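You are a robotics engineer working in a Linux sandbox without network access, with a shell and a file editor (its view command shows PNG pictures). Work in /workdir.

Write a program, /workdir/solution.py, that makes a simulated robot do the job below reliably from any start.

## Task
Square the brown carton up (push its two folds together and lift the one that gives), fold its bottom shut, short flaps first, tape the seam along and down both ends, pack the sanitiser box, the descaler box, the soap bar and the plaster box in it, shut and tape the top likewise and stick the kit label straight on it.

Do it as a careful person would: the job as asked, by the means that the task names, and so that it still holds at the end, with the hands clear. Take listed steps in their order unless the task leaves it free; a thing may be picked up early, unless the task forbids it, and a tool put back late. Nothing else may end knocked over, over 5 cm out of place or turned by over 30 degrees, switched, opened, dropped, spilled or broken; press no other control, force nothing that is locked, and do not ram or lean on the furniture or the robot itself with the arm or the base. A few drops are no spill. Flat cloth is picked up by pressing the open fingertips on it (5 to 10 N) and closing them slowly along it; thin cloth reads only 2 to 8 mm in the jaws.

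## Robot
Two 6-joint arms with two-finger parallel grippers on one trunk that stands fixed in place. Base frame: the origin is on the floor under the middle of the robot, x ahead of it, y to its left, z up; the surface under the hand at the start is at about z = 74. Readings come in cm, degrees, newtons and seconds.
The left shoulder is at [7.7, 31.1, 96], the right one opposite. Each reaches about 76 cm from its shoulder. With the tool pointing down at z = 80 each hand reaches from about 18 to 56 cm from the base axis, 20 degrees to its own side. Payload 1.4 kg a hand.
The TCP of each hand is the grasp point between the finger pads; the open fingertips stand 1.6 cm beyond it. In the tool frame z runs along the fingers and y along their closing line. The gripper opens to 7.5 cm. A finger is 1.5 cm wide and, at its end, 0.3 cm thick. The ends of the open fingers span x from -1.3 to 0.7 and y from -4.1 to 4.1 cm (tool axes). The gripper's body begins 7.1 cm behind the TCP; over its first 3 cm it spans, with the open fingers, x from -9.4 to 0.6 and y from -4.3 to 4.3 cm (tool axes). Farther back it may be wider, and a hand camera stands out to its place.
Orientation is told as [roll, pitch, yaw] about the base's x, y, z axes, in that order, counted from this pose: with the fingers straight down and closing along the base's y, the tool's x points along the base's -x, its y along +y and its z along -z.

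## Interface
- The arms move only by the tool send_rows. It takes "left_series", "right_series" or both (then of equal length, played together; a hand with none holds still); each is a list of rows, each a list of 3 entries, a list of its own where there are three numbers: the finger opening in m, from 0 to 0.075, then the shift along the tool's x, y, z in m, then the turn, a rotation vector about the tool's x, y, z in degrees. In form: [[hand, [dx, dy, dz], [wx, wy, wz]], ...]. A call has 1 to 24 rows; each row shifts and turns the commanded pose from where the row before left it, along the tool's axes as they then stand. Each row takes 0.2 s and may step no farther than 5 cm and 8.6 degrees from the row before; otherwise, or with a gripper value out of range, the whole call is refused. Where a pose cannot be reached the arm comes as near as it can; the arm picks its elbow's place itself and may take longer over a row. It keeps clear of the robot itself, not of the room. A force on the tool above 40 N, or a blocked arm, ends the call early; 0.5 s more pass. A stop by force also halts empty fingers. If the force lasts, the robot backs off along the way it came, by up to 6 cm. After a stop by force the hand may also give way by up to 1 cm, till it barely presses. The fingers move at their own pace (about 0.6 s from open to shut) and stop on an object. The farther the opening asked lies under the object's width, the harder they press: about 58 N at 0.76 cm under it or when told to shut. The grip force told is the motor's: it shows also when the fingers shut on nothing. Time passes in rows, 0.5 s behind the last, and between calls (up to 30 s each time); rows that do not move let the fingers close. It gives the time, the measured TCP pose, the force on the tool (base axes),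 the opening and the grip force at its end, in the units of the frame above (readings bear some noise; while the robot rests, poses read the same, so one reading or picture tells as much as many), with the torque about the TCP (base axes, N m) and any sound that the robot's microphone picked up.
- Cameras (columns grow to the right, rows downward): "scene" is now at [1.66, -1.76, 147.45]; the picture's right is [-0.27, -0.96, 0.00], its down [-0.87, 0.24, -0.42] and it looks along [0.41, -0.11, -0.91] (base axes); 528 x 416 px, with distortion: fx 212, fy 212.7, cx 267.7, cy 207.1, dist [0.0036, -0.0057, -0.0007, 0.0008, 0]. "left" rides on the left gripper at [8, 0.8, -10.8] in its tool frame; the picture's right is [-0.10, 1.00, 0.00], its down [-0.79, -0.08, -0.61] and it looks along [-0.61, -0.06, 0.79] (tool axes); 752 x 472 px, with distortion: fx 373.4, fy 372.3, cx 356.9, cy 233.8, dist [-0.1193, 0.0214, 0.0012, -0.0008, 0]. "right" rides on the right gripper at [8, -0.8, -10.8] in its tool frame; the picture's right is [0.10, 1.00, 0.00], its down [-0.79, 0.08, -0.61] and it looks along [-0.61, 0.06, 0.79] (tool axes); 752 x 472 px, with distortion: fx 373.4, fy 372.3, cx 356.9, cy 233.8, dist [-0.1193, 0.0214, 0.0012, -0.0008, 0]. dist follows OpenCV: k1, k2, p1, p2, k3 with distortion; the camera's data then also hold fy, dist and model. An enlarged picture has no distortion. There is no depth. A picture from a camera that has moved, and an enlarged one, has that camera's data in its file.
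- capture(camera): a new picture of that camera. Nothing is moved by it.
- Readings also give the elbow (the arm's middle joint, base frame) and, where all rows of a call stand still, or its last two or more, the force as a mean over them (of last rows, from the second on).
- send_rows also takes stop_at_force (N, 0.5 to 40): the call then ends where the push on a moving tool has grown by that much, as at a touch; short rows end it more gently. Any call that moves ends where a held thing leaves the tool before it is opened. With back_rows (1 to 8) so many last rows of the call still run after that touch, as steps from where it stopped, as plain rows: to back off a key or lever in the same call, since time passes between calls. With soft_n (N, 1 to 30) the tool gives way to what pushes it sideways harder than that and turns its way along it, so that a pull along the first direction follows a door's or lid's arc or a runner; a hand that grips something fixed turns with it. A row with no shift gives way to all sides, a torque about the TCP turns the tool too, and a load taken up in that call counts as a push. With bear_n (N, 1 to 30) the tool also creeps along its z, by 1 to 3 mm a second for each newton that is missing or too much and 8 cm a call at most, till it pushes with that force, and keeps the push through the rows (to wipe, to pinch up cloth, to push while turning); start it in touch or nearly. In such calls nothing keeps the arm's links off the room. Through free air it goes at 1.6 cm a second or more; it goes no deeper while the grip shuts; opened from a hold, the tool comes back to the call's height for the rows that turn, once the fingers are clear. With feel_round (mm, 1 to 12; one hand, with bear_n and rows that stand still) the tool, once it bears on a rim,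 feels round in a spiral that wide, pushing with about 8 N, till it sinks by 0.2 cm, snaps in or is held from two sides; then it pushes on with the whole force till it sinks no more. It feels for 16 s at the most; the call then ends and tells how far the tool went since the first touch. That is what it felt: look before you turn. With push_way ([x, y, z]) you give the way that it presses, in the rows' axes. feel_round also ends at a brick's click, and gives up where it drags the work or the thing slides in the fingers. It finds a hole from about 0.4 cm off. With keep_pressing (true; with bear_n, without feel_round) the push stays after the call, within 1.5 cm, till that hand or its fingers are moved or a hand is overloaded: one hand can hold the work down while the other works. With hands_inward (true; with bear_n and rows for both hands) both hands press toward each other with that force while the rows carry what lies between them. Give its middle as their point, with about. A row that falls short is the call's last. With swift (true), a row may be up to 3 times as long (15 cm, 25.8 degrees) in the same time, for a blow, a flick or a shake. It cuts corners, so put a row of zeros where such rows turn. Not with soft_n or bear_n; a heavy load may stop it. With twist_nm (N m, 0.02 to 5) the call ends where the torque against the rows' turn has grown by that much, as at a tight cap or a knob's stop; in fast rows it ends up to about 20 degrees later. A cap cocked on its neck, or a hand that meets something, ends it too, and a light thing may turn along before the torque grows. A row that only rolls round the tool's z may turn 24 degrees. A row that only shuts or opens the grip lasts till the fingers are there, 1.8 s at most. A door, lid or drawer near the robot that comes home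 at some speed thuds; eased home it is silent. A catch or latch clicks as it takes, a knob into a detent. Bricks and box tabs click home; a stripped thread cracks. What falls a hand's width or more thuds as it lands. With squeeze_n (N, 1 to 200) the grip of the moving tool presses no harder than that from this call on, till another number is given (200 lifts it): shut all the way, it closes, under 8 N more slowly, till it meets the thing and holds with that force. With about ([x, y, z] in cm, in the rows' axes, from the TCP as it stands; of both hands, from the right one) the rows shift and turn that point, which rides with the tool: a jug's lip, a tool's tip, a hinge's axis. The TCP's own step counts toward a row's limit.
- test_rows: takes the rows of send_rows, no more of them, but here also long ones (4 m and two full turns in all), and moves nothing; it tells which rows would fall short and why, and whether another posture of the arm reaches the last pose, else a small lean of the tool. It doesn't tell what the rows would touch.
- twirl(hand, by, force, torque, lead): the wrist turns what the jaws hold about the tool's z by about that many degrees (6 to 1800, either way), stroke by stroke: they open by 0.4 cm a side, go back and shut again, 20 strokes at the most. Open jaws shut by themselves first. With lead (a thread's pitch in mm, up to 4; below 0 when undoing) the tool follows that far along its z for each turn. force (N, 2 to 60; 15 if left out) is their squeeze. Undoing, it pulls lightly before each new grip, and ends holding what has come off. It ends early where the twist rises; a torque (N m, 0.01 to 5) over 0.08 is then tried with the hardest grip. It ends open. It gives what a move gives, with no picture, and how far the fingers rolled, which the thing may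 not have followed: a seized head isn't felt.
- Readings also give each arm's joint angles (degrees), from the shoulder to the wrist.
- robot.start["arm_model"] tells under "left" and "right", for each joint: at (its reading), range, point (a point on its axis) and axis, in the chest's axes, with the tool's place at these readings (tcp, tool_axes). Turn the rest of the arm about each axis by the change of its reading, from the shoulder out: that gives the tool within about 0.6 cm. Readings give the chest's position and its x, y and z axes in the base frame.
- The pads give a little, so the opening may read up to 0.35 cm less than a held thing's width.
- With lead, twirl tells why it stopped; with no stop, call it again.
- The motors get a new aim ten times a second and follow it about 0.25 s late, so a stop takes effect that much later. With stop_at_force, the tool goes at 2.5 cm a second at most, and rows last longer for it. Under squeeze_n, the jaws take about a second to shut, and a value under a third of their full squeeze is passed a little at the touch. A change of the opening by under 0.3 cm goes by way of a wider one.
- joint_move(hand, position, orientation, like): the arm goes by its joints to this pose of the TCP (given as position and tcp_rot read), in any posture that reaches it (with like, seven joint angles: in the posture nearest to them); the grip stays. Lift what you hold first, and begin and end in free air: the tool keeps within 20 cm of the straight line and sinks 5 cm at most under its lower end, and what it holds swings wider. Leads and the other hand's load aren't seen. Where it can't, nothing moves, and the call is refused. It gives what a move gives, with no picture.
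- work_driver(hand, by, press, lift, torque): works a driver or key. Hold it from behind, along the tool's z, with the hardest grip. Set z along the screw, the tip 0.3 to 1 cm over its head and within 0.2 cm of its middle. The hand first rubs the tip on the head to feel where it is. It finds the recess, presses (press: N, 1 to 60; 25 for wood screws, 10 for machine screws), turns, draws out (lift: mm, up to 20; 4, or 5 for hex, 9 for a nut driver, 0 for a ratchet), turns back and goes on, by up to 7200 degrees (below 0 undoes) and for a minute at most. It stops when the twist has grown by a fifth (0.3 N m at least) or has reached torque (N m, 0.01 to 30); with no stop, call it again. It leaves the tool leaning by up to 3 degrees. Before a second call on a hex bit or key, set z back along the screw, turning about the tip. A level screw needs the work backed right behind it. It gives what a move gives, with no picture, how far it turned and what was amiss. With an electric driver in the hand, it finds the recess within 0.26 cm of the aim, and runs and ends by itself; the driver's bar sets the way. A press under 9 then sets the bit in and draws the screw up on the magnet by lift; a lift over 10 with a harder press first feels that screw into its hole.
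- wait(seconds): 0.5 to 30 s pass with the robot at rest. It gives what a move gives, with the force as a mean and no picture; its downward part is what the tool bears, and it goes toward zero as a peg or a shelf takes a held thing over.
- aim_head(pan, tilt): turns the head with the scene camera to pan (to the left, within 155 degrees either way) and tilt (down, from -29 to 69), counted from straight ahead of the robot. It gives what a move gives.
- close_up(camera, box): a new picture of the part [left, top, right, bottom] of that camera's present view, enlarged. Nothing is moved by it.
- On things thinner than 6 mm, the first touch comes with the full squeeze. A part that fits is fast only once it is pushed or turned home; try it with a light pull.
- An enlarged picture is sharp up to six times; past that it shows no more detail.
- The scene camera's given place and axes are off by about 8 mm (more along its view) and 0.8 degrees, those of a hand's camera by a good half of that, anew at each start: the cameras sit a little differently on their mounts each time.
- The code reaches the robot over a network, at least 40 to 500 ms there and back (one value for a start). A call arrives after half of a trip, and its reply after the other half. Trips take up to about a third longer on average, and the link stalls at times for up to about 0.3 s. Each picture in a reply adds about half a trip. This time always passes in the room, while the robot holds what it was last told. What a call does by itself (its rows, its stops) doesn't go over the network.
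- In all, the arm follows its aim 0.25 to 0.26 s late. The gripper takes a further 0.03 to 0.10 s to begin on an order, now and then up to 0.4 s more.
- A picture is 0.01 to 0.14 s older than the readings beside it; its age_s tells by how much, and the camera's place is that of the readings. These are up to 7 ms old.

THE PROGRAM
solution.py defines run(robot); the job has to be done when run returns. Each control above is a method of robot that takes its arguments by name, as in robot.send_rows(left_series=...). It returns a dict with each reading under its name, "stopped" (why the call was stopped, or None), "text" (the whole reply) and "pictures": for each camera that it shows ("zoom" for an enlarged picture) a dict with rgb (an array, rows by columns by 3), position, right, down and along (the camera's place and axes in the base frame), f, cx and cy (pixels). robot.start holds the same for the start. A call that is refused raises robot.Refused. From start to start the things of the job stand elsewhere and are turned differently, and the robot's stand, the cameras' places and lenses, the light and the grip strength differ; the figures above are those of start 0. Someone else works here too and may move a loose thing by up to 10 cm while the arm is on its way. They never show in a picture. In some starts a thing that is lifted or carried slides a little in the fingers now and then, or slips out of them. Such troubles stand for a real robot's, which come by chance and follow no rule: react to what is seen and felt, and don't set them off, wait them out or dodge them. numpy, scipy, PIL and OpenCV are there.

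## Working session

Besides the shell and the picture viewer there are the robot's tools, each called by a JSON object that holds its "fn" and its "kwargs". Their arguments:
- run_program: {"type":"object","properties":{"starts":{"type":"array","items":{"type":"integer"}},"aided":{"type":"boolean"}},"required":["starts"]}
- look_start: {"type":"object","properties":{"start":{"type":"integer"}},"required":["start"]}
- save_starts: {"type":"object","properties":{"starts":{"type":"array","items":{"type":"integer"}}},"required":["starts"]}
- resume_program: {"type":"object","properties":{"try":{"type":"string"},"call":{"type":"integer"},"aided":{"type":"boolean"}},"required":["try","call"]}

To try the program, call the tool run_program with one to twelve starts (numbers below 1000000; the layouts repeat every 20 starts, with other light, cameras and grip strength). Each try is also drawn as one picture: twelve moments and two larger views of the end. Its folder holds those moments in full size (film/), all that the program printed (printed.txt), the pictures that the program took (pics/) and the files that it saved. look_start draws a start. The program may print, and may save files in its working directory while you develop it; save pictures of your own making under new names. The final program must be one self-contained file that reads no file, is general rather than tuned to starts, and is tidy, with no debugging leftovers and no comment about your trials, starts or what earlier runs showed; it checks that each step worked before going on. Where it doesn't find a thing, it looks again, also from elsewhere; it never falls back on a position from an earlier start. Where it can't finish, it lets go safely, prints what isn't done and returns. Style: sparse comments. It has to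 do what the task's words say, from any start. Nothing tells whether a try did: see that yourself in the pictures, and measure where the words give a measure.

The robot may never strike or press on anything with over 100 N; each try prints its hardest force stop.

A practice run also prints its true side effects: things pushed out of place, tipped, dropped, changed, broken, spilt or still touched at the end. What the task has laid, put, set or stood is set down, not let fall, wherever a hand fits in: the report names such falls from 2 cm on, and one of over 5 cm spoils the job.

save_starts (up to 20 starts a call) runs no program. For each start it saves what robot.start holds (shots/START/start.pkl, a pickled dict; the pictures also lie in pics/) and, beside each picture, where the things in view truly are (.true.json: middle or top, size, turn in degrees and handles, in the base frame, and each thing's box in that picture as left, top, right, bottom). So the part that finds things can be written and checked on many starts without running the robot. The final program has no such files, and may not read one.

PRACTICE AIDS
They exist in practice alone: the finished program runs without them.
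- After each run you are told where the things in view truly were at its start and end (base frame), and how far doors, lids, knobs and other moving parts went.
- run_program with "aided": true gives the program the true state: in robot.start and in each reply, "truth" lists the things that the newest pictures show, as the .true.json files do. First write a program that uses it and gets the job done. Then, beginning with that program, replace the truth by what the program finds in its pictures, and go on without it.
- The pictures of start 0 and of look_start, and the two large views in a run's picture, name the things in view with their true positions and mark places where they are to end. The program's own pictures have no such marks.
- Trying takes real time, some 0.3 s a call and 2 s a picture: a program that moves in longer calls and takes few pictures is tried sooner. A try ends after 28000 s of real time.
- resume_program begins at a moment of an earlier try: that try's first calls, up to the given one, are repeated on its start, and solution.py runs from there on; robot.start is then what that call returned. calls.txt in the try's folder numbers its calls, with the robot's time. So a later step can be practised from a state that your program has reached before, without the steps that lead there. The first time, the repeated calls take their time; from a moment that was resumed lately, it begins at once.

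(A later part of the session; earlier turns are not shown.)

```bash
cd /workdir && cat src/d_sight.py src/e_things.py
```

```text
# ---------------------------------------------------------------- pictures

# hue, its spread, least and most saturation, and a chroma that is enough under a highlight
CARD, TAPE, SLATE = (31, 13, 0.24, 0.58, 9), (29, 13, 0.58, 2, 9), (220, 40, 0.075, 0.5, 9)
RED, GREEN = (0, 14, 0.45, 2, 0.13), (140, 30, 0.33, 2, 0.1)
BLUE, ORANGE = (222, 22, 0.45, 2, 0.12), (24, 11, 0.56, 2, 0.36)
GREY = 0.42


def step(x, width):
    return np.clip(0.5 + x / width, 0, 1)


def cuboid(centre, R, half):
    return centre + np.array([(i, j, k) for i in (-1, 1) for j in (-1, 1) for k in (-1, 1)]) * half @ R.T


def climb(score, start, steps, rounds=2):
    """The nearby values with the highest score."""
    best = np.array(start, float)
    for k in range(rounds):
        simplex = best + np.vstack([0 * best, np.diag(steps) * (-0.5) ** k])
        best = optimize.minimize(lambda x: -score(x), best, method='Nelder-Mead',
                                 options={'initial_simplex': simplex, 'maxfev': 45 * len(best), 'xatol': 0.03,
                                          'fatol': np.inf}).x
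    return best


def white_of(rgb):
    """The colour that grey has in a picture of a mostly grey room."""
    pixels = np.asarray(rgb, float).reshape(-1, 3)
    pixels = pixels[(pixels.min(axis=1) > 40) & (pixels.max(axis=1) < 245)]
    light = pixels.mean(axis=1, keepdims=True)
    return np.median(pixels / light, axis=0) * np.median(light) / GREY


class View:
    """A picture, with its colour cast taken out and its camera's pose corrected for the mount."""

    def __init__(self, picture, mount=np.zeros(6), white=255.0):
        self.picture = picture
        self.rgb = cv2.GaussianBlur((np.asarray(picture['rgb']) / white).astype(np.float32), (0, 0), 0.7)
        self.hue, self.saturation, self.value = cv2.split(cv2.cvtColor(self.rgb, cv2.COLOR_RGB2HSV))
        self.light = np.log(self.rgb.mean(axis=2) + 0.03)
        self.clear = np.ones_like(self.light)
        self.size = vec(*self.light.shape[::-1])
        self.f, self.centre = picture['f'], vec(picture['cx'], picture['cy'])
        self.remount(mount)

    def remount(self, mount):
        axes = frame(vec(*self.picture['along']), vec(*self.picture['right']))
        self.eye, self.R = self.picture['position'] + axes @ mount[:3], axes @ rot(mount[3:])
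        return self

    def project(self, points):
        local = (np.asarray(points, float) - self.eye) @ self.R
        return self.centre + self.f * local[..., :2] / np.maximum(local[..., 2:], 1)

    def scale(self, point):
        """Pixels for each cm at this point."""
        return self.f / max(1, (point - self.eye) @ self.R[:, 2])

    def lift(self, pixels, z):
        """The points at this height that are seen at these pixels."""
        rays = ((np.asarray(pixels, float) - self.centre) / self.f) @ self.R[:, :2].T + self.R[:, 2]
        return self.eye + rays * (z - self.eye[2]) / rays[..., 2:]

    def box(self, points):
        """The part of the picture round these points, in the picture's own shape."""
        pixels = self.project(points)
        low, high = pixels.min(axis=0), pixels.max(axis=0)
        half = min(0.5, ((high - low) / self.size).max() / 2) * self.size
        middle = np.clip((low + high) / 2, half, self.size - half)
        return np.r_[middle - half, middle + half].round().astype(int).tolist()

    def tint(self, colour):
        hue, spread, least, most, chroma = colour
        strong = np.maximum(step(self.saturation - least, 0.08), step(self.saturation * self.value - chroma, 0.04))
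        return (step(spread - abs(wrap(self.hue - hue)), 6) * strong * step(most - self.saturation, 0.08)
                * step(self.value - 0.07, 0.04)).astype(np.float32)

    def sample(self, image, points):
        pixels = self.project(points)
        return ndimage.map_coordinates(image, [pixels[..., 1], pixels[..., 0]], order=1)

    def cover(self, solids):
        """The pixels that these convex solids, each given by its corners, take up."""
        canvas = np.zeros(self.light.shape, np.uint8)
        for corners in solids:
            hull = cv2.convexHull(np.clip(16 * self.project(corners), -1e6, 1e6).round().astype(np.int32))
            cv2.fillConvexPoly(canvas, hull, 1, shift=4)
        return canvas

    def hide(self, solids=(), balls=()):
        canvas = self.cover(solids)
        for ball in balls:
            cv2.circle(canvas, self.project(ball[:3]).astype(int).tolist(), int(ball[3] * self.scale(ball[:3])), 1, -1)
        self.clear[canvas > 0] = 0

    def total(self, image, solids):
        canvas = self.cover(solids)
        return cv2.mean(image, canvas)[0] * cv2.countNonZero(canvas)

    def share(self, mask, solids):
        """How much of what can be seen of these solids lies in the mask."""
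        return self.total(mask * self.clear, solids) / max(1, self.total(self.clear, solids))

    def blobs(self, mask, z, join=0.5, thin=0.3):
        """The patches of a mask, largest first, each as its area in cm2 and its pixels."""
        scale = self.scale(self.lift(self.size / 2, z))
        mask = (mask * self.clear > 0.5).astype(np.uint8)
        for operation, width in (cv2.MORPH_CLOSE, join), (cv2.MORPH_OPEN, thin):
            kernel = cv2.getStructuringElement(cv2.MORPH_ELLIPSE, (int(width * scale) | 1,) * 2)
            mask = cv2.morphologyEx(mask, operation, kernel)
        _, labels, stats, centres = cv2.connectedComponentsWithStats(mask)
        return [(stats[k, 4] / self.scale(self.lift(centres[k], z)) ** 2, np.argwhere(labels == k)[:, ::-1])
                for k in 1 + np.argsort(-stats[1:, 4])[:8]]

    def patch(self, pixels):
        """The mask of the hull of these pixels."""
        canvas = np.zeros_like(self.light)
        return cv2.fillConvexPoly(canvas, cv2.convexHull(pixels.astype(np.int32)), 1)

    def centred(self, solids_of, pose, pixels, z):
        """The pose (x, y, ...) shifted so that its solids lie over these pixels."""
        target = self.lift(pixels.mean(axis=0), z)
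        pose = np.r_[target[:2], pose[2:]]
        moments = cv2.moments(self.cover(solids_of(pose)))
        if moments['m00']:
            pose[:2] += (target - self.lift(vec(moments['m10'], moments['m01']) / moments['m00'], z))[:2]
        return pose

    def edges(self):
        """A function that tells how clear an edge runs through points along given ways, from 0 to 1."""
        scale = self.scale(self.lift(self.size / 2, TABLE + 8))
        smooth = cv2.GaussianBlur(self.light, (0, 0), 0.08 * scale)
        gy, gx = (scale * g for g in np.gradient(smooth))
        tensor = [cv2.GaussianBlur(g, (0, 0), 0.16 * scale) for g in (gx * gx, gx * gy, gy * gy)]
        tensor = np.dstack(tensor + [self.clear])

        def strength(points, ways):
            pixels = self.project(points)
            along = self.project(points + ways) - pixels
            length = np.linalg.norm(along, axis=1) + 1e-6
            c, s = along.T / length
            xx, xy, yy, clear = cv2.remap(tensor, pixels[None].astype(np.float32), None, cv2.INTER_LINEAR)[0].T
            across = np.sqrt(np.maximum(0, (xx - yy) * (s * s - c * c) - 4 * xy * s * c))
            return across / (across + 0.25), clear * length / scale
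        return strength


# ---------------------------------------------------------------- the carton

NEAR, PORT, FAR, STARBOARD = range(4)
LYING, INVERTED, UPRIGHT = 'lying', 'inverted', 'upright'
LONG, SHORT, FLAP = 10.17, 7.17, 7.15


class Carton(Place):
    """The carton about its middle: u along its long walls, corner the angle between two walls, and the
    flaps' angles (0 straight, 90 shut) at the end that is up or, when it lies, to the right of u."""

    def __init__(self, stance, values):
        super().__init__(values[:2], values[2])
        self.stance, self.values = stance, np.array(values, float)
        self.corner, self.flaps = values[3], self.values[4:]
        self.axes = self.R @ Rx(90 * (stance == LYING))
        height = {LYING: 0.3 + SHORT * sin(self.corner), INVERTED: 12.2, UPRIGHT: 5.25}[stance]
        self.middle = self.o + height * Z
        self.rim = height + 5.05
        self.top = self.rim + 0.25

    def changed(self, place=None, corner=None, flaps=(), stance=None):
        values = self.values.copy()
        if place:
            values[:3] = *place.o[:2], place.yaw
        if corner:
            values[3] = corner
        for side, angle in dict(flaps).items():
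            values[4 + side] = angle
        return Carton(stance or self.stance, values)

    def panels(self):
        """Four walls and their flaps, each as a corner and its two sides."""
        s, t = LONG * X, SHORT * vec(cos(self.corner), sin(self.corner), 0)
        corners = [-s - t, t - s, s + t, s - t, -s - t]
        panels = []
        for side, angle in enumerate(self.flaps):
            first, run = corners[side], corners[side + 1] - corners[side]
            way, rim = unit(run), 4.7 + 0.35 * (side % 2)
            inward = vec(way[1], -way[0], 0)
            panels += [(first - 5.05 * Z, run, (5.05 + rim) * Z),
                       (first + 0.35 * way + rim * Z, run - 0.7 * way, FLAP * (inward * sin(angle) + Z * cos(angle)))]
            if self.stance != UPRIGHT:
                panels.append((first + 0.35 * way - 5.05 * Z, run - 0.7 * way, (5.05 - rim - FLAP) * Z))
        panels = np.array(panels) @ self.axes.T
        panels[:, 0] += self.middle
        return panels

    def solids(self, panels=None):
        panels = self.panels() if panels is None else panels
        normals = np.cross(panels[:, 1], panels[:, 2])
        normals *= 0.18 / np.linalg.norm(normals, axis=1, keepdims=True)
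        faces = np.array([(1, 0, 0), (1, 1, 0), (1, 0, 1), (1, 1, 1)]) @ panels
        return np.concatenate([faces + normals[:, None], faces - normals[:, None]], axis=1)

    def blocks(self):
        return [Block(first + (a + b) / 2, frame(np.cross(a, b), a), vec(norm(a) / 2, norm(b) / 2, 0.2))
                for first, a, b in self.panels()]

    def lines(self, eye, panels):
        """Points on the panels' edges that show from the eye, each with its piece of the edge."""
        t = (np.arange(7) + 0.5) / 7
        mix = np.array([(1, a, b) for a, b in zip(np.r_[t, 0 * t, 0 * t + 1], np.r_[0 * t + 1, t, t])])
        points = (mix @ panels).reshape(-1, 3)
        ways = panels[:, [1] * 7 + [2] * 14].reshape(-1, 3) / 7
        rays = (eye - points) / np.linalg.norm(eye - points, axis=1, keepdims=True)
        dual = np.linalg.inv(np.stack([panels[:, 1], panels[:, 2], np.cross(panels[:, 1], panels[:, 2])], axis=1))
        start, slope = (points - panels[:, :1]) @ dual, rays @ dual
        reach = -start[..., 2] / (slope[..., 2] + 1e-12)
        hit = start[..., :2] + reach[..., None] * slope[..., :2]
        shown = ~((reach > 0.45) & (abs(hit - 0.5) < 0.5).all(axis=2)).any(axis=0)
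        return points[shown], ways[shown]


class CartonFit:
    """Fits the carton's outline and edges to one picture."""

    STEPS = vec(0.7, 0.7, 3, 3, 8, 8, 8, 8)

    def __init__(self, view):
        self.view = view
        self.card, self.tape = view.tint(CARD), view.tint(TAPE)
        self.evidence = (2 * self.card + self.tape - 1) * view.clear
        self.strength = view.edges()

    def score(self, carton):
        panels = carton.panels()
        strength, length = self.strength(*carton.lines(self.view.eye, panels))
        outline = self.view.total(self.evidence, carton.solids(panels)) / self.view.scale(carton.middle) ** 2
        return outline + 0.8 * (strength - 0.3) @ length

    def polish(self, carton, free, rounds=2):
        def made(x):
            values = carton.values.copy()
            values[free] = x
            return Carton(carton.stance, values)
        return made(climb(lambda x: self.score(made(x)), carton.values[free], self.STEPS[free], rounds))

    def search(self, guess, yaws):
        """The guess at each of these yaws, laid over the largest patch of card."""
        z = guess.middle[2]
        return [Carton(guess.stance, self.view.centred(lambda pose: Carton(guess.stance, pose).solids(),
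                                                       np.r_[0, 0, yaw, guess.values[3:]], pixels, z))
                for _, pixels in self.view.blobs(self.card, z, 3.5)[:1] for yaw in yaws]

    def fit(self, guess, flaps=(), corners=(), yaws=()):
        """The best fit; flaps tells for each flap that may have moved the range of its angle."""
        flaps = dict(flaps)
        guesses = [guess.changed(corner=corner) for corner in corners] or [guess]
        guesses += [found for one in guesses for found in self.search(one, yaws)]
        best = max((self.polish(one, [0, 1, 2], 1) for one in sorted(guesses, key=self.score)[-3:]), key=self.score)
        free = [0, 1, 2] + ([3] if best.corner > 10 else []) + [4 + side for side in flaps]
        for _ in range(2):
            for side, (low, high) in flaps.items():
                best = max((best.changed(flaps={side: angle}) for angle in np.arange(low, high + 1, 5)), key=self.score)
            best = self.polish(best, free)
        return best

    def match(self, carton):
        """How much of the fitted outline is card, and how much of the card round it is in that outline."""
        brown, solids = np.maximum(self.card, self.tape), carton.solids()
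        inside = self.view.total(self.card * self.view.clear, solids)
        around = self.view.total(self.card * self.view.clear, [carton.middle + 1.25 * (s - carton.middle) for s in solids]
                                 + list(solids))
        return min(self.view.share(brown, solids), inside / max(1, around))


# ---------------------------------------------------------------- the other things

GOODS = {'sanitiser box': (GREEN, vec(8.2, 4.6, 3.6)), 'descaler box': (RED, vec(7.8, 4.4, 3.0)),
         'soap bar': (ORANGE, vec(7.5, 4.6, 2.6)), 'plaster box': (BLUE, vec(7.0, 4.2, 2.8))}
CIRCLE = np.array([(cos(a), sin(a), 0) for a in range(0, 360, 15)])
GUN_HANDLE = cuboid(vec(0.1, 0, 0), np.eye(3), vec(6.2, 1.1, 1.5))
GUN_ROLL = np.vstack([vec(12.7, 2.6, w) + 5.4 * CIRCLE for w in (-2.4, 2.4)])
GUN_ROLLER = vec(23.3, -3.2, 0)
GUN_HEIGHT = 2.9
LABEL = np.array([(a, b, 0) for a in (-4.5, 4.5) for b in (-3, 3)], float)
LABEL_HEIGHT = 7.5
BOARD = 0.8


class Good(Place):
    """One of the goods, lying with its length along u at some height over the table."""

    def __init__(self, name, origin, yaw, floor):
        super().__init__(origin, yaw)
        self.name, self.floor, self.size = name, floor, GOODS[name][1]
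        self.middle = self(0, 0, floor + self.size[2] / 2)
        self.shape = Block(self.middle, self.R, self.size / 2)


def fit_outline(view, mask, solids_of, pixels, z, yaws, core_of=None):
    """The x, y and yaw at which solids best hold a patch of a mask and their core is best filled by it,
    and how well that is so."""
    core_of = core_of or solids_of
    inside, outside = mask * view.clear, (1 - mask) * view.clear

    def score(pose):
        return view.total(inside, solids_of(pose)) - view.total(outside, core_of(pose))
    start = max((view.centred(solids_of, vec(0, 0, yaw), pixels, z) for yaw in yaws), key=score)
    pose = climb(score, start, (0.5, 0.5, 4), 3)
    return pose, min(view.share(mask, core_of(pose)), view.total(inside, solids_of(pose)) / len(pixels))


def find_flat(view):
    """The flat carton; the slots between its flaps tell which way round it lies."""
    fit = CartonFit(view)
    carton = fit.fit(Carton(LYING, (0, 0, 0, 3.5, 0, 0, 0, 0)), yaws=range(0, 180, 10))

    def slots(one):
        lines = np.array([[one(a, side * b, 1.1) for side in (-1, 1) for b in range(6, 12)]
                          for a in np.arange(-3.8, -1.9, 0.1)])
        return view.sample(view.light, lines).mean(axis=1).min()
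    carton = fit.polish(min(carton, carton.changed(Place(carton.o, wrap(carton.yaw + 180))), key=slots), [0, 1, 2])
    return carton if fit.match(carton) > 0.85 else None


def find_gun(view):
    """The place of the gun's handle, with u toward its roller."""
    def solids(pose):
        return [vec(*pose[:2], TABLE + GUN_HEIGHT) + part @ Rz(pose[2]).T for part in (GUN_HANDLE, GUN_ROLL)]
    mask = np.maximum(view.tint(RED), view.tint(TAPE))
    for area, pixels in view.blobs(mask, TABLE + GUN_HEIGHT, 1.5)[:2]:
        if area > 60:
            pose, match = fit_outline(view, mask, solids, pixels, TABLE + GUN_HEIGHT, range(0, 360, 10))
            if match > 0.8 and view.share(view.tint(RED), solids(pose)[:1]) > 0.7:
                return Place(pose, wrap(pose[2]))
    return None


def find_good(view, name, floor):
    colour, size = GOODS[name]
    z = TABLE + floor + size[2]

    def corners(pose):
        return cuboid(*Good(name, pose, pose[2], floor).shape)
    best = (0.8, None)
    for area, pixels in view.blobs(view.tint(colour), z, 2.6):
        mask = view.patch(pixels) * view.clear
        if 8 < area < 70 and (mask * (view.saturation < 0.2) * (view.value > GREY)).sum() > 0.06 * mask.sum():
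            pose, match = fit_outline(view, mask, lambda pose: [corners(pose)], np.argwhere(mask)[:, ::-1], z,
                                      range(0, 180, 15), lambda pose: [corners(pose)[1::2]])
            best = max(best, (match, Good(name, pose, pose[2], floor)), key=lambda pair: pair[0])
    return best[1]


def feeders(view):
    """The slate blue patches that could be the label's feeder."""
    mask = view.tint(SLATE) * (view.value < 0.38)
    return [pixels for area, pixels in view.blobs(mask, TABLE + LABEL_HEIGHT, 0.8, 0.8) if 30 < area < 260]


def fit_label(view, sheet, z, dip=0.0):
    """The x, y and yaw of a label that shows at these pixels, and how well it fits them."""
    mask = view.patch(sheet) * view.clear
    return fit_outline(view, mask, lambda pose: [vec(*pose[:2], z) + LABEL @ (Rz(pose[2]) @ Ry(dip)).T],
                       np.argwhere(mask)[:, ::-1], z, range(-90, 90, 10))


def find_label(view):
    """The place of the label on its feeder, with u from its free end into the feeder."""
    z = TABLE + LABEL_HEIGHT
    for pixels in feeders(view):
        feeder = view.patch(pixels)
        paper = step(view.light - np.percentile(view.light[feeder > 0], 95) + 0.22, 0.1) * (view.saturation < 0.2)
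        near = cv2.dilate(feeder, np.ones((int(6 * view.scale(view.lift(pixels[0], z))),) * 2))
        for area, sheet in view.blobs(paper * near, z, 1.2, 1.5):
            if 30 < area < 80:
                pose, match = fit_label(view, sheet, z)
                inward = bearing(view.lift(pixels.mean(axis=0), z - 1)[:2] - pose[:2])
                if match > 0.75:
                    return Place(pose, wrap(inward + wrap(pose[2] - inward, 180)))
    return None


def find_step(view, places, half):
    """Of these places, the one along whose v the table's plane most clearly turns brighter toward u."""
    across = np.linspace(-half, half, 40)[:, None]

    def contrast(place):
        near, far = (place(a, 0) + across * place.v for a in (-0.7, 0.7))
        seen = view.sample(view.clear, near) * view.sample(view.clear, far)
        return np.mean(seen * np.clip(view.sample(view.light, far) - view.sample(view.light, near), -0.2, 0.2))
    best = max(places, key=contrast)
    return best if contrast(best) > 0.06 else None


def find_edge(view, carton):
    """The table's front edge; the robot's own stand hides one that is very near."""
    places = [Place((x, carton.o[1]), yaw) for x in np.arange(20, carton.o[0] - 7, 0.5) for yaw in range(-6, 7, 2)]
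    return (places and find_step(view, places, 30)) or Place((19, 0), 0)


def find_wall(view, gun):
    """The foot of the wall to the right of the gun; where none shows, one is taken to be near."""
    places = [Place((60, y), yaw) for y in gun.o[1] - np.arange(14, 45, 0.5) for yaw in range(-96, -83, 2)]
    return find_step(view, places, 14) or Place((60, gun.o[1] - 25), -90)


def find_leaflet(view):
    """The middle of the foot of the leaflet that stands on the table, found by its drawings of cartons."""
    drawings = [view.lift(pixels, TABLE) for area, pixels in view.blobs(view.tint((27, 14, 0.3, 2, 9)), TABLE, 1, 1.2)
                if 12 < area < 130]
    if len(drawings) < 2:
        return None
    lowest = sorted(drawings, key=lambda points: points[:, 0].min())[:2]
    x, y = lowest[0][:, 0].min(), 0.93 * np.mean([points[:, 1].mean() for points in lowest])
    places = [Place((x - back, y), yaw) for back in np.arange(-3, 9, 0.5) for yaw in range(-30, 31, 2)]
    return find_step(view, places, 16) or Place((x - 4, y), 0)


FINGERTIP = np.array([(x, y * thick, z) for z, thick, back in ((1.3, 0.3, -0.5), (-1.4, 0.65, -3.0))
                      for x in (0.6, back) for y in (-1, 1)])


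def find_fingertip(view, p, R, within):
    """The pixel at which the TCP of a shut hand shows, or None."""
    scale = view.scale(p)
    finger = view.cover([p + FINGERTIP @ R.T])
    rim = np.ones((int(0.7 * scale) | 1,) * 2, np.uint8)
    rows, columns = np.indices(finger.shape)
    column, row = view.project(p + 1.6 * R[:, 2])
    near = np.hypot(rows - row, columns - column) < 2.2 * scale
    outside, inside = (cv2.dilate(finger, rim) - finger) * near, (finger - cv2.erode(finger, rim)) * near
    left, top, width, height = cv2.boundingRect(outside)
    kernel = (outside / outside.sum() - inside / inside.sum())[top:top + height, left:left + width]
    dark = step(np.log(0.27) - view.light, 0.5) * step(0.3 - view.saturation, 0.15)
    score = cv2.matchTemplate((1 - dark).astype(np.float32), kernel.astype(np.float32), cv2.TM_CCORR)
    rows, columns = np.indices(score.shape)
    score[np.hypot(rows - top, columns - left) > within * scale] = 0
    _, best, _, at = cv2.minMaxLoc(score)
    return view.project(p) + at - (left, top) if best > 0.3 else None
```

```bash
cd /workdir && cat src/f_watch.py src/g_tube.py
```

```text
# ---------------------------------------------------------------- looking

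class Watcher(Mover):
    """The robot with its cameras and what it has last seen."""

    PARK = {name: Way(vec(26, 47 * side, 102), Rz(30 * side) @ Ry(-15) @ DOWN) for name, side in ((LEFT, 1), (RIGHT, -1))}
    PLATE = cuboid(vec(0, 0, 86), np.eye(3), vec(16.5, 31, 3.5))
    HAND_EYE, HAND_GAZE = vec(8, 0, -10.8), frame(vec(-0.61, 0, 0.79), X)
    REGIONS = [(vec(46, -14, TABLE), vec(28, 56, 0)), (vec(42, 16, TABLE), vec(24, 32, 4)),
               (vec(50, -52, TABLE), vec(26, 40, 0))]

    def __init__(self, robot):
        super().__init__(robot)
        self.mount, self.white, self.whole = np.zeros(6), 255.0, None
        self.carton = self.gun = self.label = self.edge = None
        self.goods = {}
        self.match = 1.0

    def park(self, *names):
        for name in names or HANDS:
            if norm(self.hands[name].goal.p - self.PARK[name].p) > 0.5:
                self.travel(name, self.PARK[name], step=4)

    def look(self, centre, half):
        """An enlarged picture from the head, with the robot itself blanked out."""
        box = self.whole.box(cuboid(centre, np.eye(3), half * np.ones(3)))
        view = View(self.call('close_up', camera='scene', box=box)['pictures']['zoom'], self.mount, self.white)
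        view.hide([self.PLATE])
        for name, hand in self.hands.items():
            shoulder, elbow = hand.arm.chain(hand.q)[0][:2]
            view.hide(balls=self.balls(name, hand.q, hand.opening) + vec(0, 0, 0, 1.1))
            view.hide(balls=np.c_[np.linspace(shoulder, elbow, 6), np.full(6, 5.5)])
        return view

    def glance(self, name, target):
        """A picture from a hand's camera, taken from above a point."""
        eye = vec(np.clip(target[0] - 6, 28, 42), target[1], TABLE + 34)
        axes = [frame(target - eye, X) @ Rz(roll) @ self.HAND_GAZE.T for roll in range(0, 360, 30)]
        ways = [Way(eye - R @ self.HAND_EYE, R, grip=7.5) for R in axes]
        self.travel(name, self.choose(name, ways, lambda way: [way]), hold=2)
        height, width = self.robot.start['pictures'][name]['rgb'].shape[:2]
        picture = self.call('close_up', camera=name, box=[0, 0, width, height])['pictures']['zoom']
        self.park(name)
        return View(picture, white=white_of(picture['rgb']))

    def sweep(self):
        """Pictures of the whole table, first from the head and then from the hands."""
        self.park()
        for region in self.REGIONS:
            yield self.look(*region)
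        for name, x, y in (LEFT, 30, 5), (LEFT, 50, 10), (LEFT, 36, 32), (RIGHT, 42, -20), (RIGHT, 42, -52):
            yield self.glance(name, vec(x, y, TABLE))

    def seek(self, what, find, half, last=None, views=()):
        """Finds a thing where it last was or else anywhere on the table, and then looks at it closely."""
        found = find(self.look(last.o + 3 * Z, half)) if last else None
        if found and norm(found.o - last.o) < 3:
            return found
        for view in itertools.chain(views, self.sweep()):
            found = find(view)
            if found:
                return find(self.look(found.o + 3 * Z, half)) or found
        raise Trouble(f'the {what} was not found')

    def calibrate(self):
        """Corrects the head camera's pose until it shows the fingertips where the arms tell they are."""
        seen = []
        for spots in (((38, 26, 87), (34, -44, 87)), ((44, 8, 87), (42, -22, 87)), ((36, 0, 94), (36, -30, 95)),
                      ((42, 18, 92), (42, -36, 87)), ((32, 12, 87), (32, -18, 90))):
            self.move(hold=2, **{name: hand.swing(tip(vec(*spot), frame(vec(0.1, 0.75 * hand.arm.side, -1), -X), grip=0))
                                 for (name, hand), spot in zip(self.hands.items(), spots)})
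            for hand in self.hands.values():
                view = self.look(hand.fingertip, vec(6, 6, 0))
                pixel = find_fingertip(view, hand.p, hand.R, 3.5)
                if pixel is not None:
                    seen.append((view, pixel, hand.p))

            def misses(mount):
                return np.concatenate([(view.remount(mount).project(p) - pixel) / view.scale(p) / 0.25
                                       for view, pixel, p in seen] + [mount / vec(0.6, 0.6, 0.9, 0.7, 0.7, 0.7)])
            self.mount = optimize.least_squares(misses, self.mount, loss='soft_l1').x
            if (np.hypot(*misses(self.mount)[:-6].reshape(-1, 2).T) < 2.5).sum() >= 6:
                break
        if len(seen) < 4:
            raise Trouble('the fingertips were not found in the pictures')

    def survey(self):
        self.move(**{name: hand.swing(self.PARK[name]) for name, hand in self.hands.items()})
        self.call('aim_head', pan=-12, tilt=60)
        picture = self.call('capture', camera='scene')['pictures']['scene']
        self.white = white_of(picture['rgb'])
        self.whole = View(picture)
        self.calibrate()
        self.whole.remount(self.mount)
        self.park()
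        table, left, right = (self.look(*region) for region in self.REGIONS)
        self.see_flat([table])
        self.see_gun([right, table])
        self.see_label([left, table])
        for name in GOODS:
            self.see_good(name, BOARD, [left, table])
        self.edge = find_edge(table, self.carton)
        self.things['wall'] = [find_wall(right, self.gun).block((0, 30), (-80, 80), (0, 120))]
        table.hide([cuboid(block.centre, block.R, block.half + 1.5) for key in ('carton', 'gun', *GOODS)
                    for block in self.things[key]])
        leaflet = find_leaflet(table)
        if leaflet:
            axes = leaflet.R @ Ry(22)
            self.things['leaflet'] = [Block(leaflet.o + axes @ vec(5, 0, 15), axes, vec(5, 22.5, 16))]

    def keep(self, carton):
        self.carton, self.things['carton'] = carton, carton.blocks()
        return carton

    def see_flat(self, views=()):
        self.match = 0.95
        return self.keep(self.seek('flat carton', find_flat, vec(21, 21, 0), self.carton, views))

    def see_carton(self, *guesses, flaps=(), corners=()):
        """Fits the carton anew, as whichever of the guesses suits it best."""
        guesses = guesses or [self.carton]
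        for half, turns in (19, (0,)), (32, range(-80, 100, 20)):
            fit = CartonFit(self.look(guesses[0].middle, vec(half, half, 6)))
            carton = max((fit.fit(guess, flaps, corners, guess.yaw + vec(*turns)) for guess in guesses), key=fit.score)
            self.match = fit.match(carton)
            if self.match > 0.86:
                return self.keep(carton) if half < 20 else self.refit(carton, flaps)
            self.park()
        raise Trouble('the carton does not look as it should')

    def refit(self, carton, flaps=()):
        return self.keep(CartonFit(self.look(carton.middle, vec(19, 19, 6))).fit(carton, flaps))

    def confirm_carton(self):
        """Just before a touch: the carton must still be where it was seen."""
        fit = CartonFit(self.look(self.carton.middle, vec(21, 21, 6)))
        if fit.match(self.carton) < self.match - 0.07:
            now = fit.fit(self.carton, yaws=[self.carton.yaw])
            if norm(now.o - self.carton.o) > 1.2 or abs(now.yaw - self.carton.yaw) > 6:
                raise Trouble('the carton has been moved')

    def confirm(self, what, find, place, half):
        """Just before a grasp: a thing that shows must not be elsewhere than it was."""
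        now = find(self.look(place.o + 3 * Z, half + vec(8, 8, 0)))
        if now and norm(now.o - place.o) > 1.5:
            raise Trouble(f'the {what} has been moved')

    def keep_gun(self, gun):
        self.gun = gun
        self.things['gun'] = [gun.block((-6.2, 7), (-1.5, 1.5), (0, 4.6)), gun.block((7, 18.2), (-3, 8), (0, 5.8)),
                              gun.block((18, 24.6), (-4.6, 1), (0, 5.4))]
        return gun

    def see_gun(self, views=()):
        return self.keep_gun(self.seek('tape gun', find_gun, vec(20, 20, 0), self.gun, views))

    def see_label(self, views=()):
        self.label = self.seek('label', find_label, vec(12, 12, 5), self.label, views)
        self.things['feeder'] = [self.label.block((-2.2, 9.8), (-6, 6), (0, LABEL_HEIGHT))]
        return self.label

    def keep_good(self, good):
        self.goods[good.name], self.things[good.name] = good, [good.shape]
        return good

    def see_good(self, name, floor, views=()):
        return self.keep_good(self.seek(name, lambda view: find_good(view, name, floor), vec(9, 9, 0),
                                        self.goods.get(name), views))


class Worker(Watcher):
    """Tries steps again, with the hands brought clear in between."""

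    def __init__(self, robot):
        super().__init__(robot)
        self.rescue = None

    def insist(self, step, *arguments, tries=3):
        for attempt in range(1, tries + 1):
            try:
                return step(*arguments)
            except Trouble as trouble:
                print(f"{step.__name__.replace('_', ' ')}, try {attempt}: {trouble}")
                self.back_off()
        raise Trouble(f"'{step.__name__.replace('_', ' ')}' failed {tries} times")

    def back_off(self):
        """Sets down what is carried, lets go and parks, as far as each of these can be done."""
        rescue, self.rescue = self.rescue, None
        for action, *arguments in ((self.relax,), (rescue or self.relax,), (self.withdraw, LEFT), (self.withdraw, RIGHT),
                                   (self.park, LEFT), (self.park, RIGHT)):
            with contextlib.suppress(Trouble):
                action(*arguments)

    def relax(self):
        self.move(step=1.5, **{name: Way(hand.p, hand.R, 0 * Z if hand.goal.force[2] < 0 else hand.goal.force * Z)
                               for name, hand in self.hands.items()})

    def withdraw(self, name):
        hand = self.hands[name]
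        self.loads[name] = self.loads[name][:0]
        if self.clearance(name, [hand.q], hand.opening, ('arm', 'stand')).min() < 4:
            self.set_grip(name, min(7.5, hand.opening + 1.5))
            self.move(step=1.5, **{name: Way(hand.p - 6 * hand.R[:, 2] + 2 * Z)})

    def go(self, name, ways, **options):
        self.move(**{name: ways}, **options)


# ---------------------------------------------------------------- from the flat carton to a standing tube

def left_fold(flat):
    return Place(flat(-LONG - 7, 0), flat.yaw)


class Squarer(Worker):
    """Squares the flat carton up and stands it on its top end."""

    FLAT = Place((46, -17), -82)
    HOLDING = Rz(-45) @ Ry(-30) @ DOWN

    def __init__(self, robot):
        super().__init__(robot)
        self.spot = None

    def room(self, points, skip=()):
        """How near points come to the things, the board under the goods included."""
        board = [Block(good.o, good.R, good.size / 2 + vec(2.4, 2.4, 0)) for good in self.goods.values()
                 if good.floor == BOARD and good.name in self.things]
        points = np.reshape(points, (-1, 3))
        near = gaps(np.c_[points, np.zeros(len(points))], board).min() if board else np.inf
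        return min(near, self.gap(points, skip))

    def inside(self, points):
        """How far the outermost of these points lies behind the table's front edge."""
        return self.edge.local(points)[..., 0].min()

    @staticmethod
    def wedge(at):
        way = Rz(-20) @ at.v
        return lean(way, 50, Rz(90) @ way)

    def flat_ease(self, flat):
        """How freely a flat carton that lay here could be squared up."""
        at, skip = left_fold(flat), ('table', 'carton', 'arm')
        free = min(5 * self.inside(at(22, -14.5)), 5 * self.room(flat.outline((-17.3, 17.3), (-12.2, 12.2)), skip) + 2)
        if free < -10:
            return free - 20
        left = [tip(at(17, 1, 1), self.HOLDING), tip(at(17.3, -10.2, 0.3), self.wedge(at)),
                tip(at(12, -14, 8), self.wedge(at))]
        right = [tip(at(22, -13.7, 0), lean(at.v, 0, -at.u)), tip(at(22, -12, 0), lean(at.v, 38, -at.u)),
                 tip(at(35.5, -4, 0), lean(-at.u, 20, -at.v)), tip(at(8, -4, 8), lean(-at.u, 20, -at.v))]
        return min(free, self.ease(LEFT, left, skip), self.ease(RIGHT, right, skip))

    def best_flat(self):
        places = [Place((x, y), yaw) for x in range(36, 51, 2) for y in range(-36, -7, 2) for yaw in (-92, -83, -74)]
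        return max(places, key=lambda place: min(9, self.flat_ease(place)) - 0.1 * norm(place.o - self.FLAT.o)
                   - 0.1 * abs(place.yaw - self.FLAT.yaw))

    def lay_out(self):
        """Slides the flat carton to where both hands can work on it."""
        self.park()
        self.see_flat()
        goal = self.best_flat()
        for _ in range(6):
            if abs(wrap(self.carton.yaw - self.FLAT.yaw)) < 16 and self.flat_ease(self.carton) > min(
                    7, self.flat_ease(goal) - 4):
                return
            self.slide(goal)
            self.see_flat()
        if norm(self.carton.o - goal.o) > 2.5 or abs(wrap(self.carton.yaw - goal.yaw)) > 8:
            raise Trouble('the flat carton does not slide into place')

    def slide(self, goal):
        """One stroke toward a place, with two fingertips pressed on the flat carton."""
        flat, skip = self.carton, ('table', 'carton', 'arm')

        def path(bulge):
            return [Place(place.o + bulge * sin(180 * t), place.yaw) for t in np.linspace(0, 1, 13)
                    for place in [flat.toward(goal, t)]]

        def free(bulge):
            gap = [min(self.room(place.outline((-17.3, 17.3), (-12.2, 12.2)), skip), self.inside(place.o) - 8, 2)
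                   for place in path(bulge)]
            return min(gap[2:-1]) + np.mean(gap) - 0.03 * norm(bulge)
        places = path(max((vec(x, y, 0) for x in range(-12, 7, 3) for y in range(-9, 10, 3)), key=free))
        places = [place for place in places if abs(place.yaw - flat.yaw) < 58]
        middle = places[len(places) // 2]

        def ways(name, spot, angle, press=0.0):
            toward = middle(*spot) - self.hands[name].arm.base
            R = lean(vec(*toward[:2], 0) + 25 * self.hands[name].arm.side * Y, angle, -X)
            points = [place(*spot, 0.9) for place in places]
            drags = [0.45 * press * unit(b - a + 1e-9) for a, b in zip(points, points[1:])]
            return [tip(point, R, drag - press * Z, 0) for point, drag in zip(points, [ZERO] + drags)]

        def worth(name, spot, angle):
            track = ways(name, spot, angle)
            return (min(10, self.ease(name, track[::3] + track[-1:], skip), 3 * self.inside([w.p for w in track]) - 3)
                    - 0.08 * angle - 0.25 * norm(middle(*spot) - middle.o + 8 * self.hands[name].arm.side * Y))
        spots = [(a, b) for a in (-14, -10, -6, 2, 6, 10, 14) for b in (-9, -4, 0, 4, 9)]
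        best = {name: {spot: max((worth(name, spot, angle), angle) for angle in (20, 30, 42)) for spot in spots}
                for name in HANDS}
        pairs = [(a, b) for a in spots for b in spots if (middle(*a) - middle(*b))[1] > 11
                 and all((place(*a) - place(*b))[1] > 8 for place in places)]
        pair = max(pairs, key=lambda pair: min(best[LEFT][pair[0]][0], best[RIGHT][pair[1]][0])
                   + 0.2 * (best[LEFT][pair[0]][0] + best[RIGHT][pair[1]][0]))
        tracks = {name: ways(name, spot, best[name][spot][1], 7) for name, spot in zip(HANDS, pair)}
        for name, track in tracks.items():
            self.travel(name, Way(track[0].p + 3 * Z, track[0].R, grip=0))
        self.confirm_carton()
        self.move(step=1, hold=1, **{name: [Way(track[0].p), track[0]] for name, track in tracks.items()})
        self.move(step=1.2, hold=2, **{name: track[1:] for name, track in tracks.items()})
        self.move(step=1.5, **{name: [Way(hand.p), Way(hand.p + 5 * Z)] for name, hand in self.hands.items()})
        self.keep(flat.changed(places[-1]))
        self.park()

    def crack(self):
        """Bends the upper long flap of the bottom end up, so that a finger can pin the one below it."""
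        self.lay_out()
        at = left_fold(self.carton)
        push = unit(at(17, 1) - at(22, -12))

        def hold(force):
            return tip(at(17, 1, 1.2), self.HOLDING, -11 * Z - force * push)

        def finger(b, z, angle, force=ZERO):
            return tip(at(22, b, z), lean(at.v, angle, -at.u), force, 0)

        def lifting(angle):
            along, up = np.interp(angle, (0, 35, 65), (5, 3, 2)), np.interp(angle, (0, 13, 80), (0, 3.5, 7))
            force = along * (push * cos(angle) - Z * sin(angle)) + up * (push * sin(angle) + Z * cos(angle))
            return finger(-5 - 6.8 * cos(angle), 0.3 + 6.8 * sin(angle), 38, force)
        self.travel(LEFT, tip(at(17, 1, 4), self.HOLDING, grip=0))
        self.travel(RIGHT, finger(-13.7, 3, 0), hold=2)
        self.settle(*HANDS)
        self.confirm_carton()
        self.move(left=tip(at(17, 1, 1), self.HOLDING), right=finger(-13.7, 0, 0, -Z), step=1)
        self.move(left=[hold(0), hold(3)], step=0.7)
        self.move(right=[finger(-12.3, 0, 0, -Z), finger(-12.2, 0, 0, 3 * push - Z)], step=0.5)
        self.move(right=finger(-11.9, 0, 38, 5 * push), step=1)
        self.move(right=[lifting(angle) for angle in (6, 13, 20, 28, 36, 44)], step=0.7)
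        self.call('wait', seconds=3)
        self.move(right=finger(-12.5, 3.6, 38), step=1)
        self.move(left=[tip(at(17, 1, 1), self.HOLDING), tip(at(10, 0, 8), self.HOLDING)],
                  right=tip(at(25, -14, 8), lean(at.v, 25, -at.u)), step=2)
        self.park()
        if self.see_carton(self.carton.changed(flaps={PORT: -25}), flaps={PORT: (-60, 0)}).flaps[PORT] > -14:
            raise Trouble('the flap did not come up')

    def square(self):
        """Pins the lower layer, pushes the right fold toward the left one and lifts it, past square and back."""
        self.park()
        carton = self.see_carton(flaps={PORT: (-60, 0)}, corners=(3.5, 25, 50, 70, 90))
        if carton.corner > 80:
            return
        at = Place(carton(-10 - SHORT * cos(carton.corner), 0), carton.yaw)
        wedge, push = self.wedge(at), unit(at(17.3, -9) - at(34, -4))

        def pin(force=ZERO):
            return tip(at(17.3, -10.2, 0.3), wedge, force - 12 * Z)

        def leaning(angle):
            return lean(-at.u, angle, -at.v)

        def lifting(angle, effort=1.0):
            up, along = push * sin(angle) + Z * cos(angle), push * cos(angle) - Z * sin(angle)
            force = np.interp(angle, (0, 45, 90), (5, 4, 1)) * along + np.interp(angle, (0, 25, 135), (1, 3, 4)) * up
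            if angle < 95:
                point = at(20 + 14 * cos(angle) + np.interp(angle, (0, 60), (0, 0.4)), -4,
                           0.35 + 14 * sin(angle) - np.interp(angle, (0, 15, 90), (0.5, 1, 1.5)))
            else:
                point = at(20 + 12.5 * cos(angle) + 0.6 * sin(angle), -4, 0.35 + 12.5 * sin(angle) - 0.6 * cos(angle))
            return tip(point, leaning(np.interp(angle, (0, 60, 100), (20, 10, 20))), effort * force, 0)
        if carton.corner < 12:
            first = [tip(at(35.5, -4, 4), leaning(20), grip=0), tip(at(35.5, -4, 0.1), leaning(20)),
                     tip(at(34, -4, 0.1), leaning(20), 5 * push)]
        else:
            start = lifting(carton.corner, 0)
            first = [start._replace(p=start.p + 3 * at.u + 2 * Z), start._replace(p=start.p + at.u), start]
        self.travel(LEFT, tip(at(12, -14, 8), wedge, grip=0))
        self.travel(RIGHT, first[0])
        self.move(left=tip(at(17, -13.5, 2.2), wedge), right=first[0])
        self.settle(*HANDS)
        self.confirm_carton()
        self.move(left=[tip(at(17.3, -10.2, 1), wedge), pin(10 * Z)], right=first[1], step=1)
        self.move(left=pin(), step=1)
        self.move(left=pin(-3 * push), right=first[2], step=0.5)
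        self.move(right=[lifting(angle) for angle in (10, 25, 45, 65, 85, 100, 115, 128, 137) if angle > carton.corner],
                  step=0.8)
        self.call('wait', seconds=5)
        self.move(right=[lifting(angle, 0) for angle in (128, 115, 100, 85, 75)], step=0.8)
        self.move(left=[tip(at(17.3, -10.2, 0.6), wedge), tip(at(16, -15, 4), wedge)], step=1)
        self.keep(carton.changed(Place(at(10, 0), at.yaw), 90))
        self.park()
        if self.see_carton(flaps={PORT: (-60, 0)}, corners=(3.5, 25, 50, 70, 90, 105)).corner < 80:
            raise Trouble('the carton has not come square')

    def choose_spot(self):
        """Where the carton will stand: in good reach of both hands, with room round it."""
        def worth(spot):
            skip = ('carton', 'gun', 'stand')
            free = min(self.room(spot.outline((-12, 12), (-9, 9)), skip) - 1,
                       self.gap(spot.outline((-14, 4), (-9, 15), 5), skip),
                       self.gap(spot.outline((0, 20), (-4, 4), 8), skip),
                       self.inside(spot(-7.5, 0)))
            return 3 * min(free, 1.5) - 0.3 * norm(spot.o - vec(43, -18, TABLE))
        spots = [Place((x, y), np.interp(y, (-26, -17), (-31, -24))) for x in range(38, 49) for y in range(-27, -14)]
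        self.spot = max(spots, key=worth)

    def stand(self):
        """Takes the tube by its bent flap and stands it, bottom end up, on the spot."""
        self.park()
        standing = Carton(INVERTED, (*self.spot.o[:2], self.spot.yaw, 90, *self.carton.flaps))
        guesses = [self.carton, standing if self.carton.stance == LYING else self.carton.changed(stance=LYING)]
        tube = self.see_carton(*guesses, flaps={PORT: (-60, 0)})
        if tube.stance == INVERTED:
            return
        out = Z * cos(tube.flaps[PORT]) - Y * sin(tube.flaps[PORT])
        pinch = vec(-2 + SHORT * cos(tube.corner), SHORT, 5.05) + 4.6 * out
        corners = cuboid(ZERO, np.eye(3), vec(10.4, 7.4, 12.2))

        def poses(lift):
            between = []
            for t in np.linspace(0, 1, 9):
                place = tube.toward(standing, t)
                R = place.R @ Rx(90 - 90 * t)
                between.append((place(0, 0, lift - (corners @ R[2]).min()), R))
            return [(tube.middle, tube.axes)] + between + [(standing.middle, standing.axes)]
        path = max(map(poses, (2, 4, 6, 9)),
                   key=lambda path: min(1.5, self.room([p + corners @ R.T for p, R in path[2:-2]], ('carton',))))

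        def ways(slant):
            axes = frame(X * sin(slant) - out * cos(slant), -X)
            held = [Way(p + R @ pinch, R @ axes, grip=0) for p, R in path]
            clear = [Way(p + R @ (pinch + 3.5 * out - 5 * axes[:, 2]), R @ axes, grip=4) for p, R in (path[0], path[-1])]
            return clear[:1] + held + clear[1:]
        name, slant = max(itertools.product(HANDS, (60, 50, 40, 30, 20, 0)),
                          key=lambda option: self.ease(option[0], ways(option[1]), ('carton', 'arm')))
        before, first, *carried, last, after = ways(slant)
        self.travel(name, before)
        self.confirm_carton()
        self.go(name, first._replace(grip=4), step=1.5, hold=2)
        self.settle(name)
        self.set_grip(name, 0, squeeze_n=200)
        self.go(name, carried, step=2, hold=2)
        self.settle(name)
        self.go(name, raised(last, -0.4), step=0.7, hold=2)
        self.set_grip(name, 4)
        self.go(name, after, step=1.5)
        self.keep(standing)
        self.park()
        if self.see_carton(standing, tube, flaps={PORT: (-60, 0)}).stance != INVERTED:
            raise Trouble('the tube does not stand')
```

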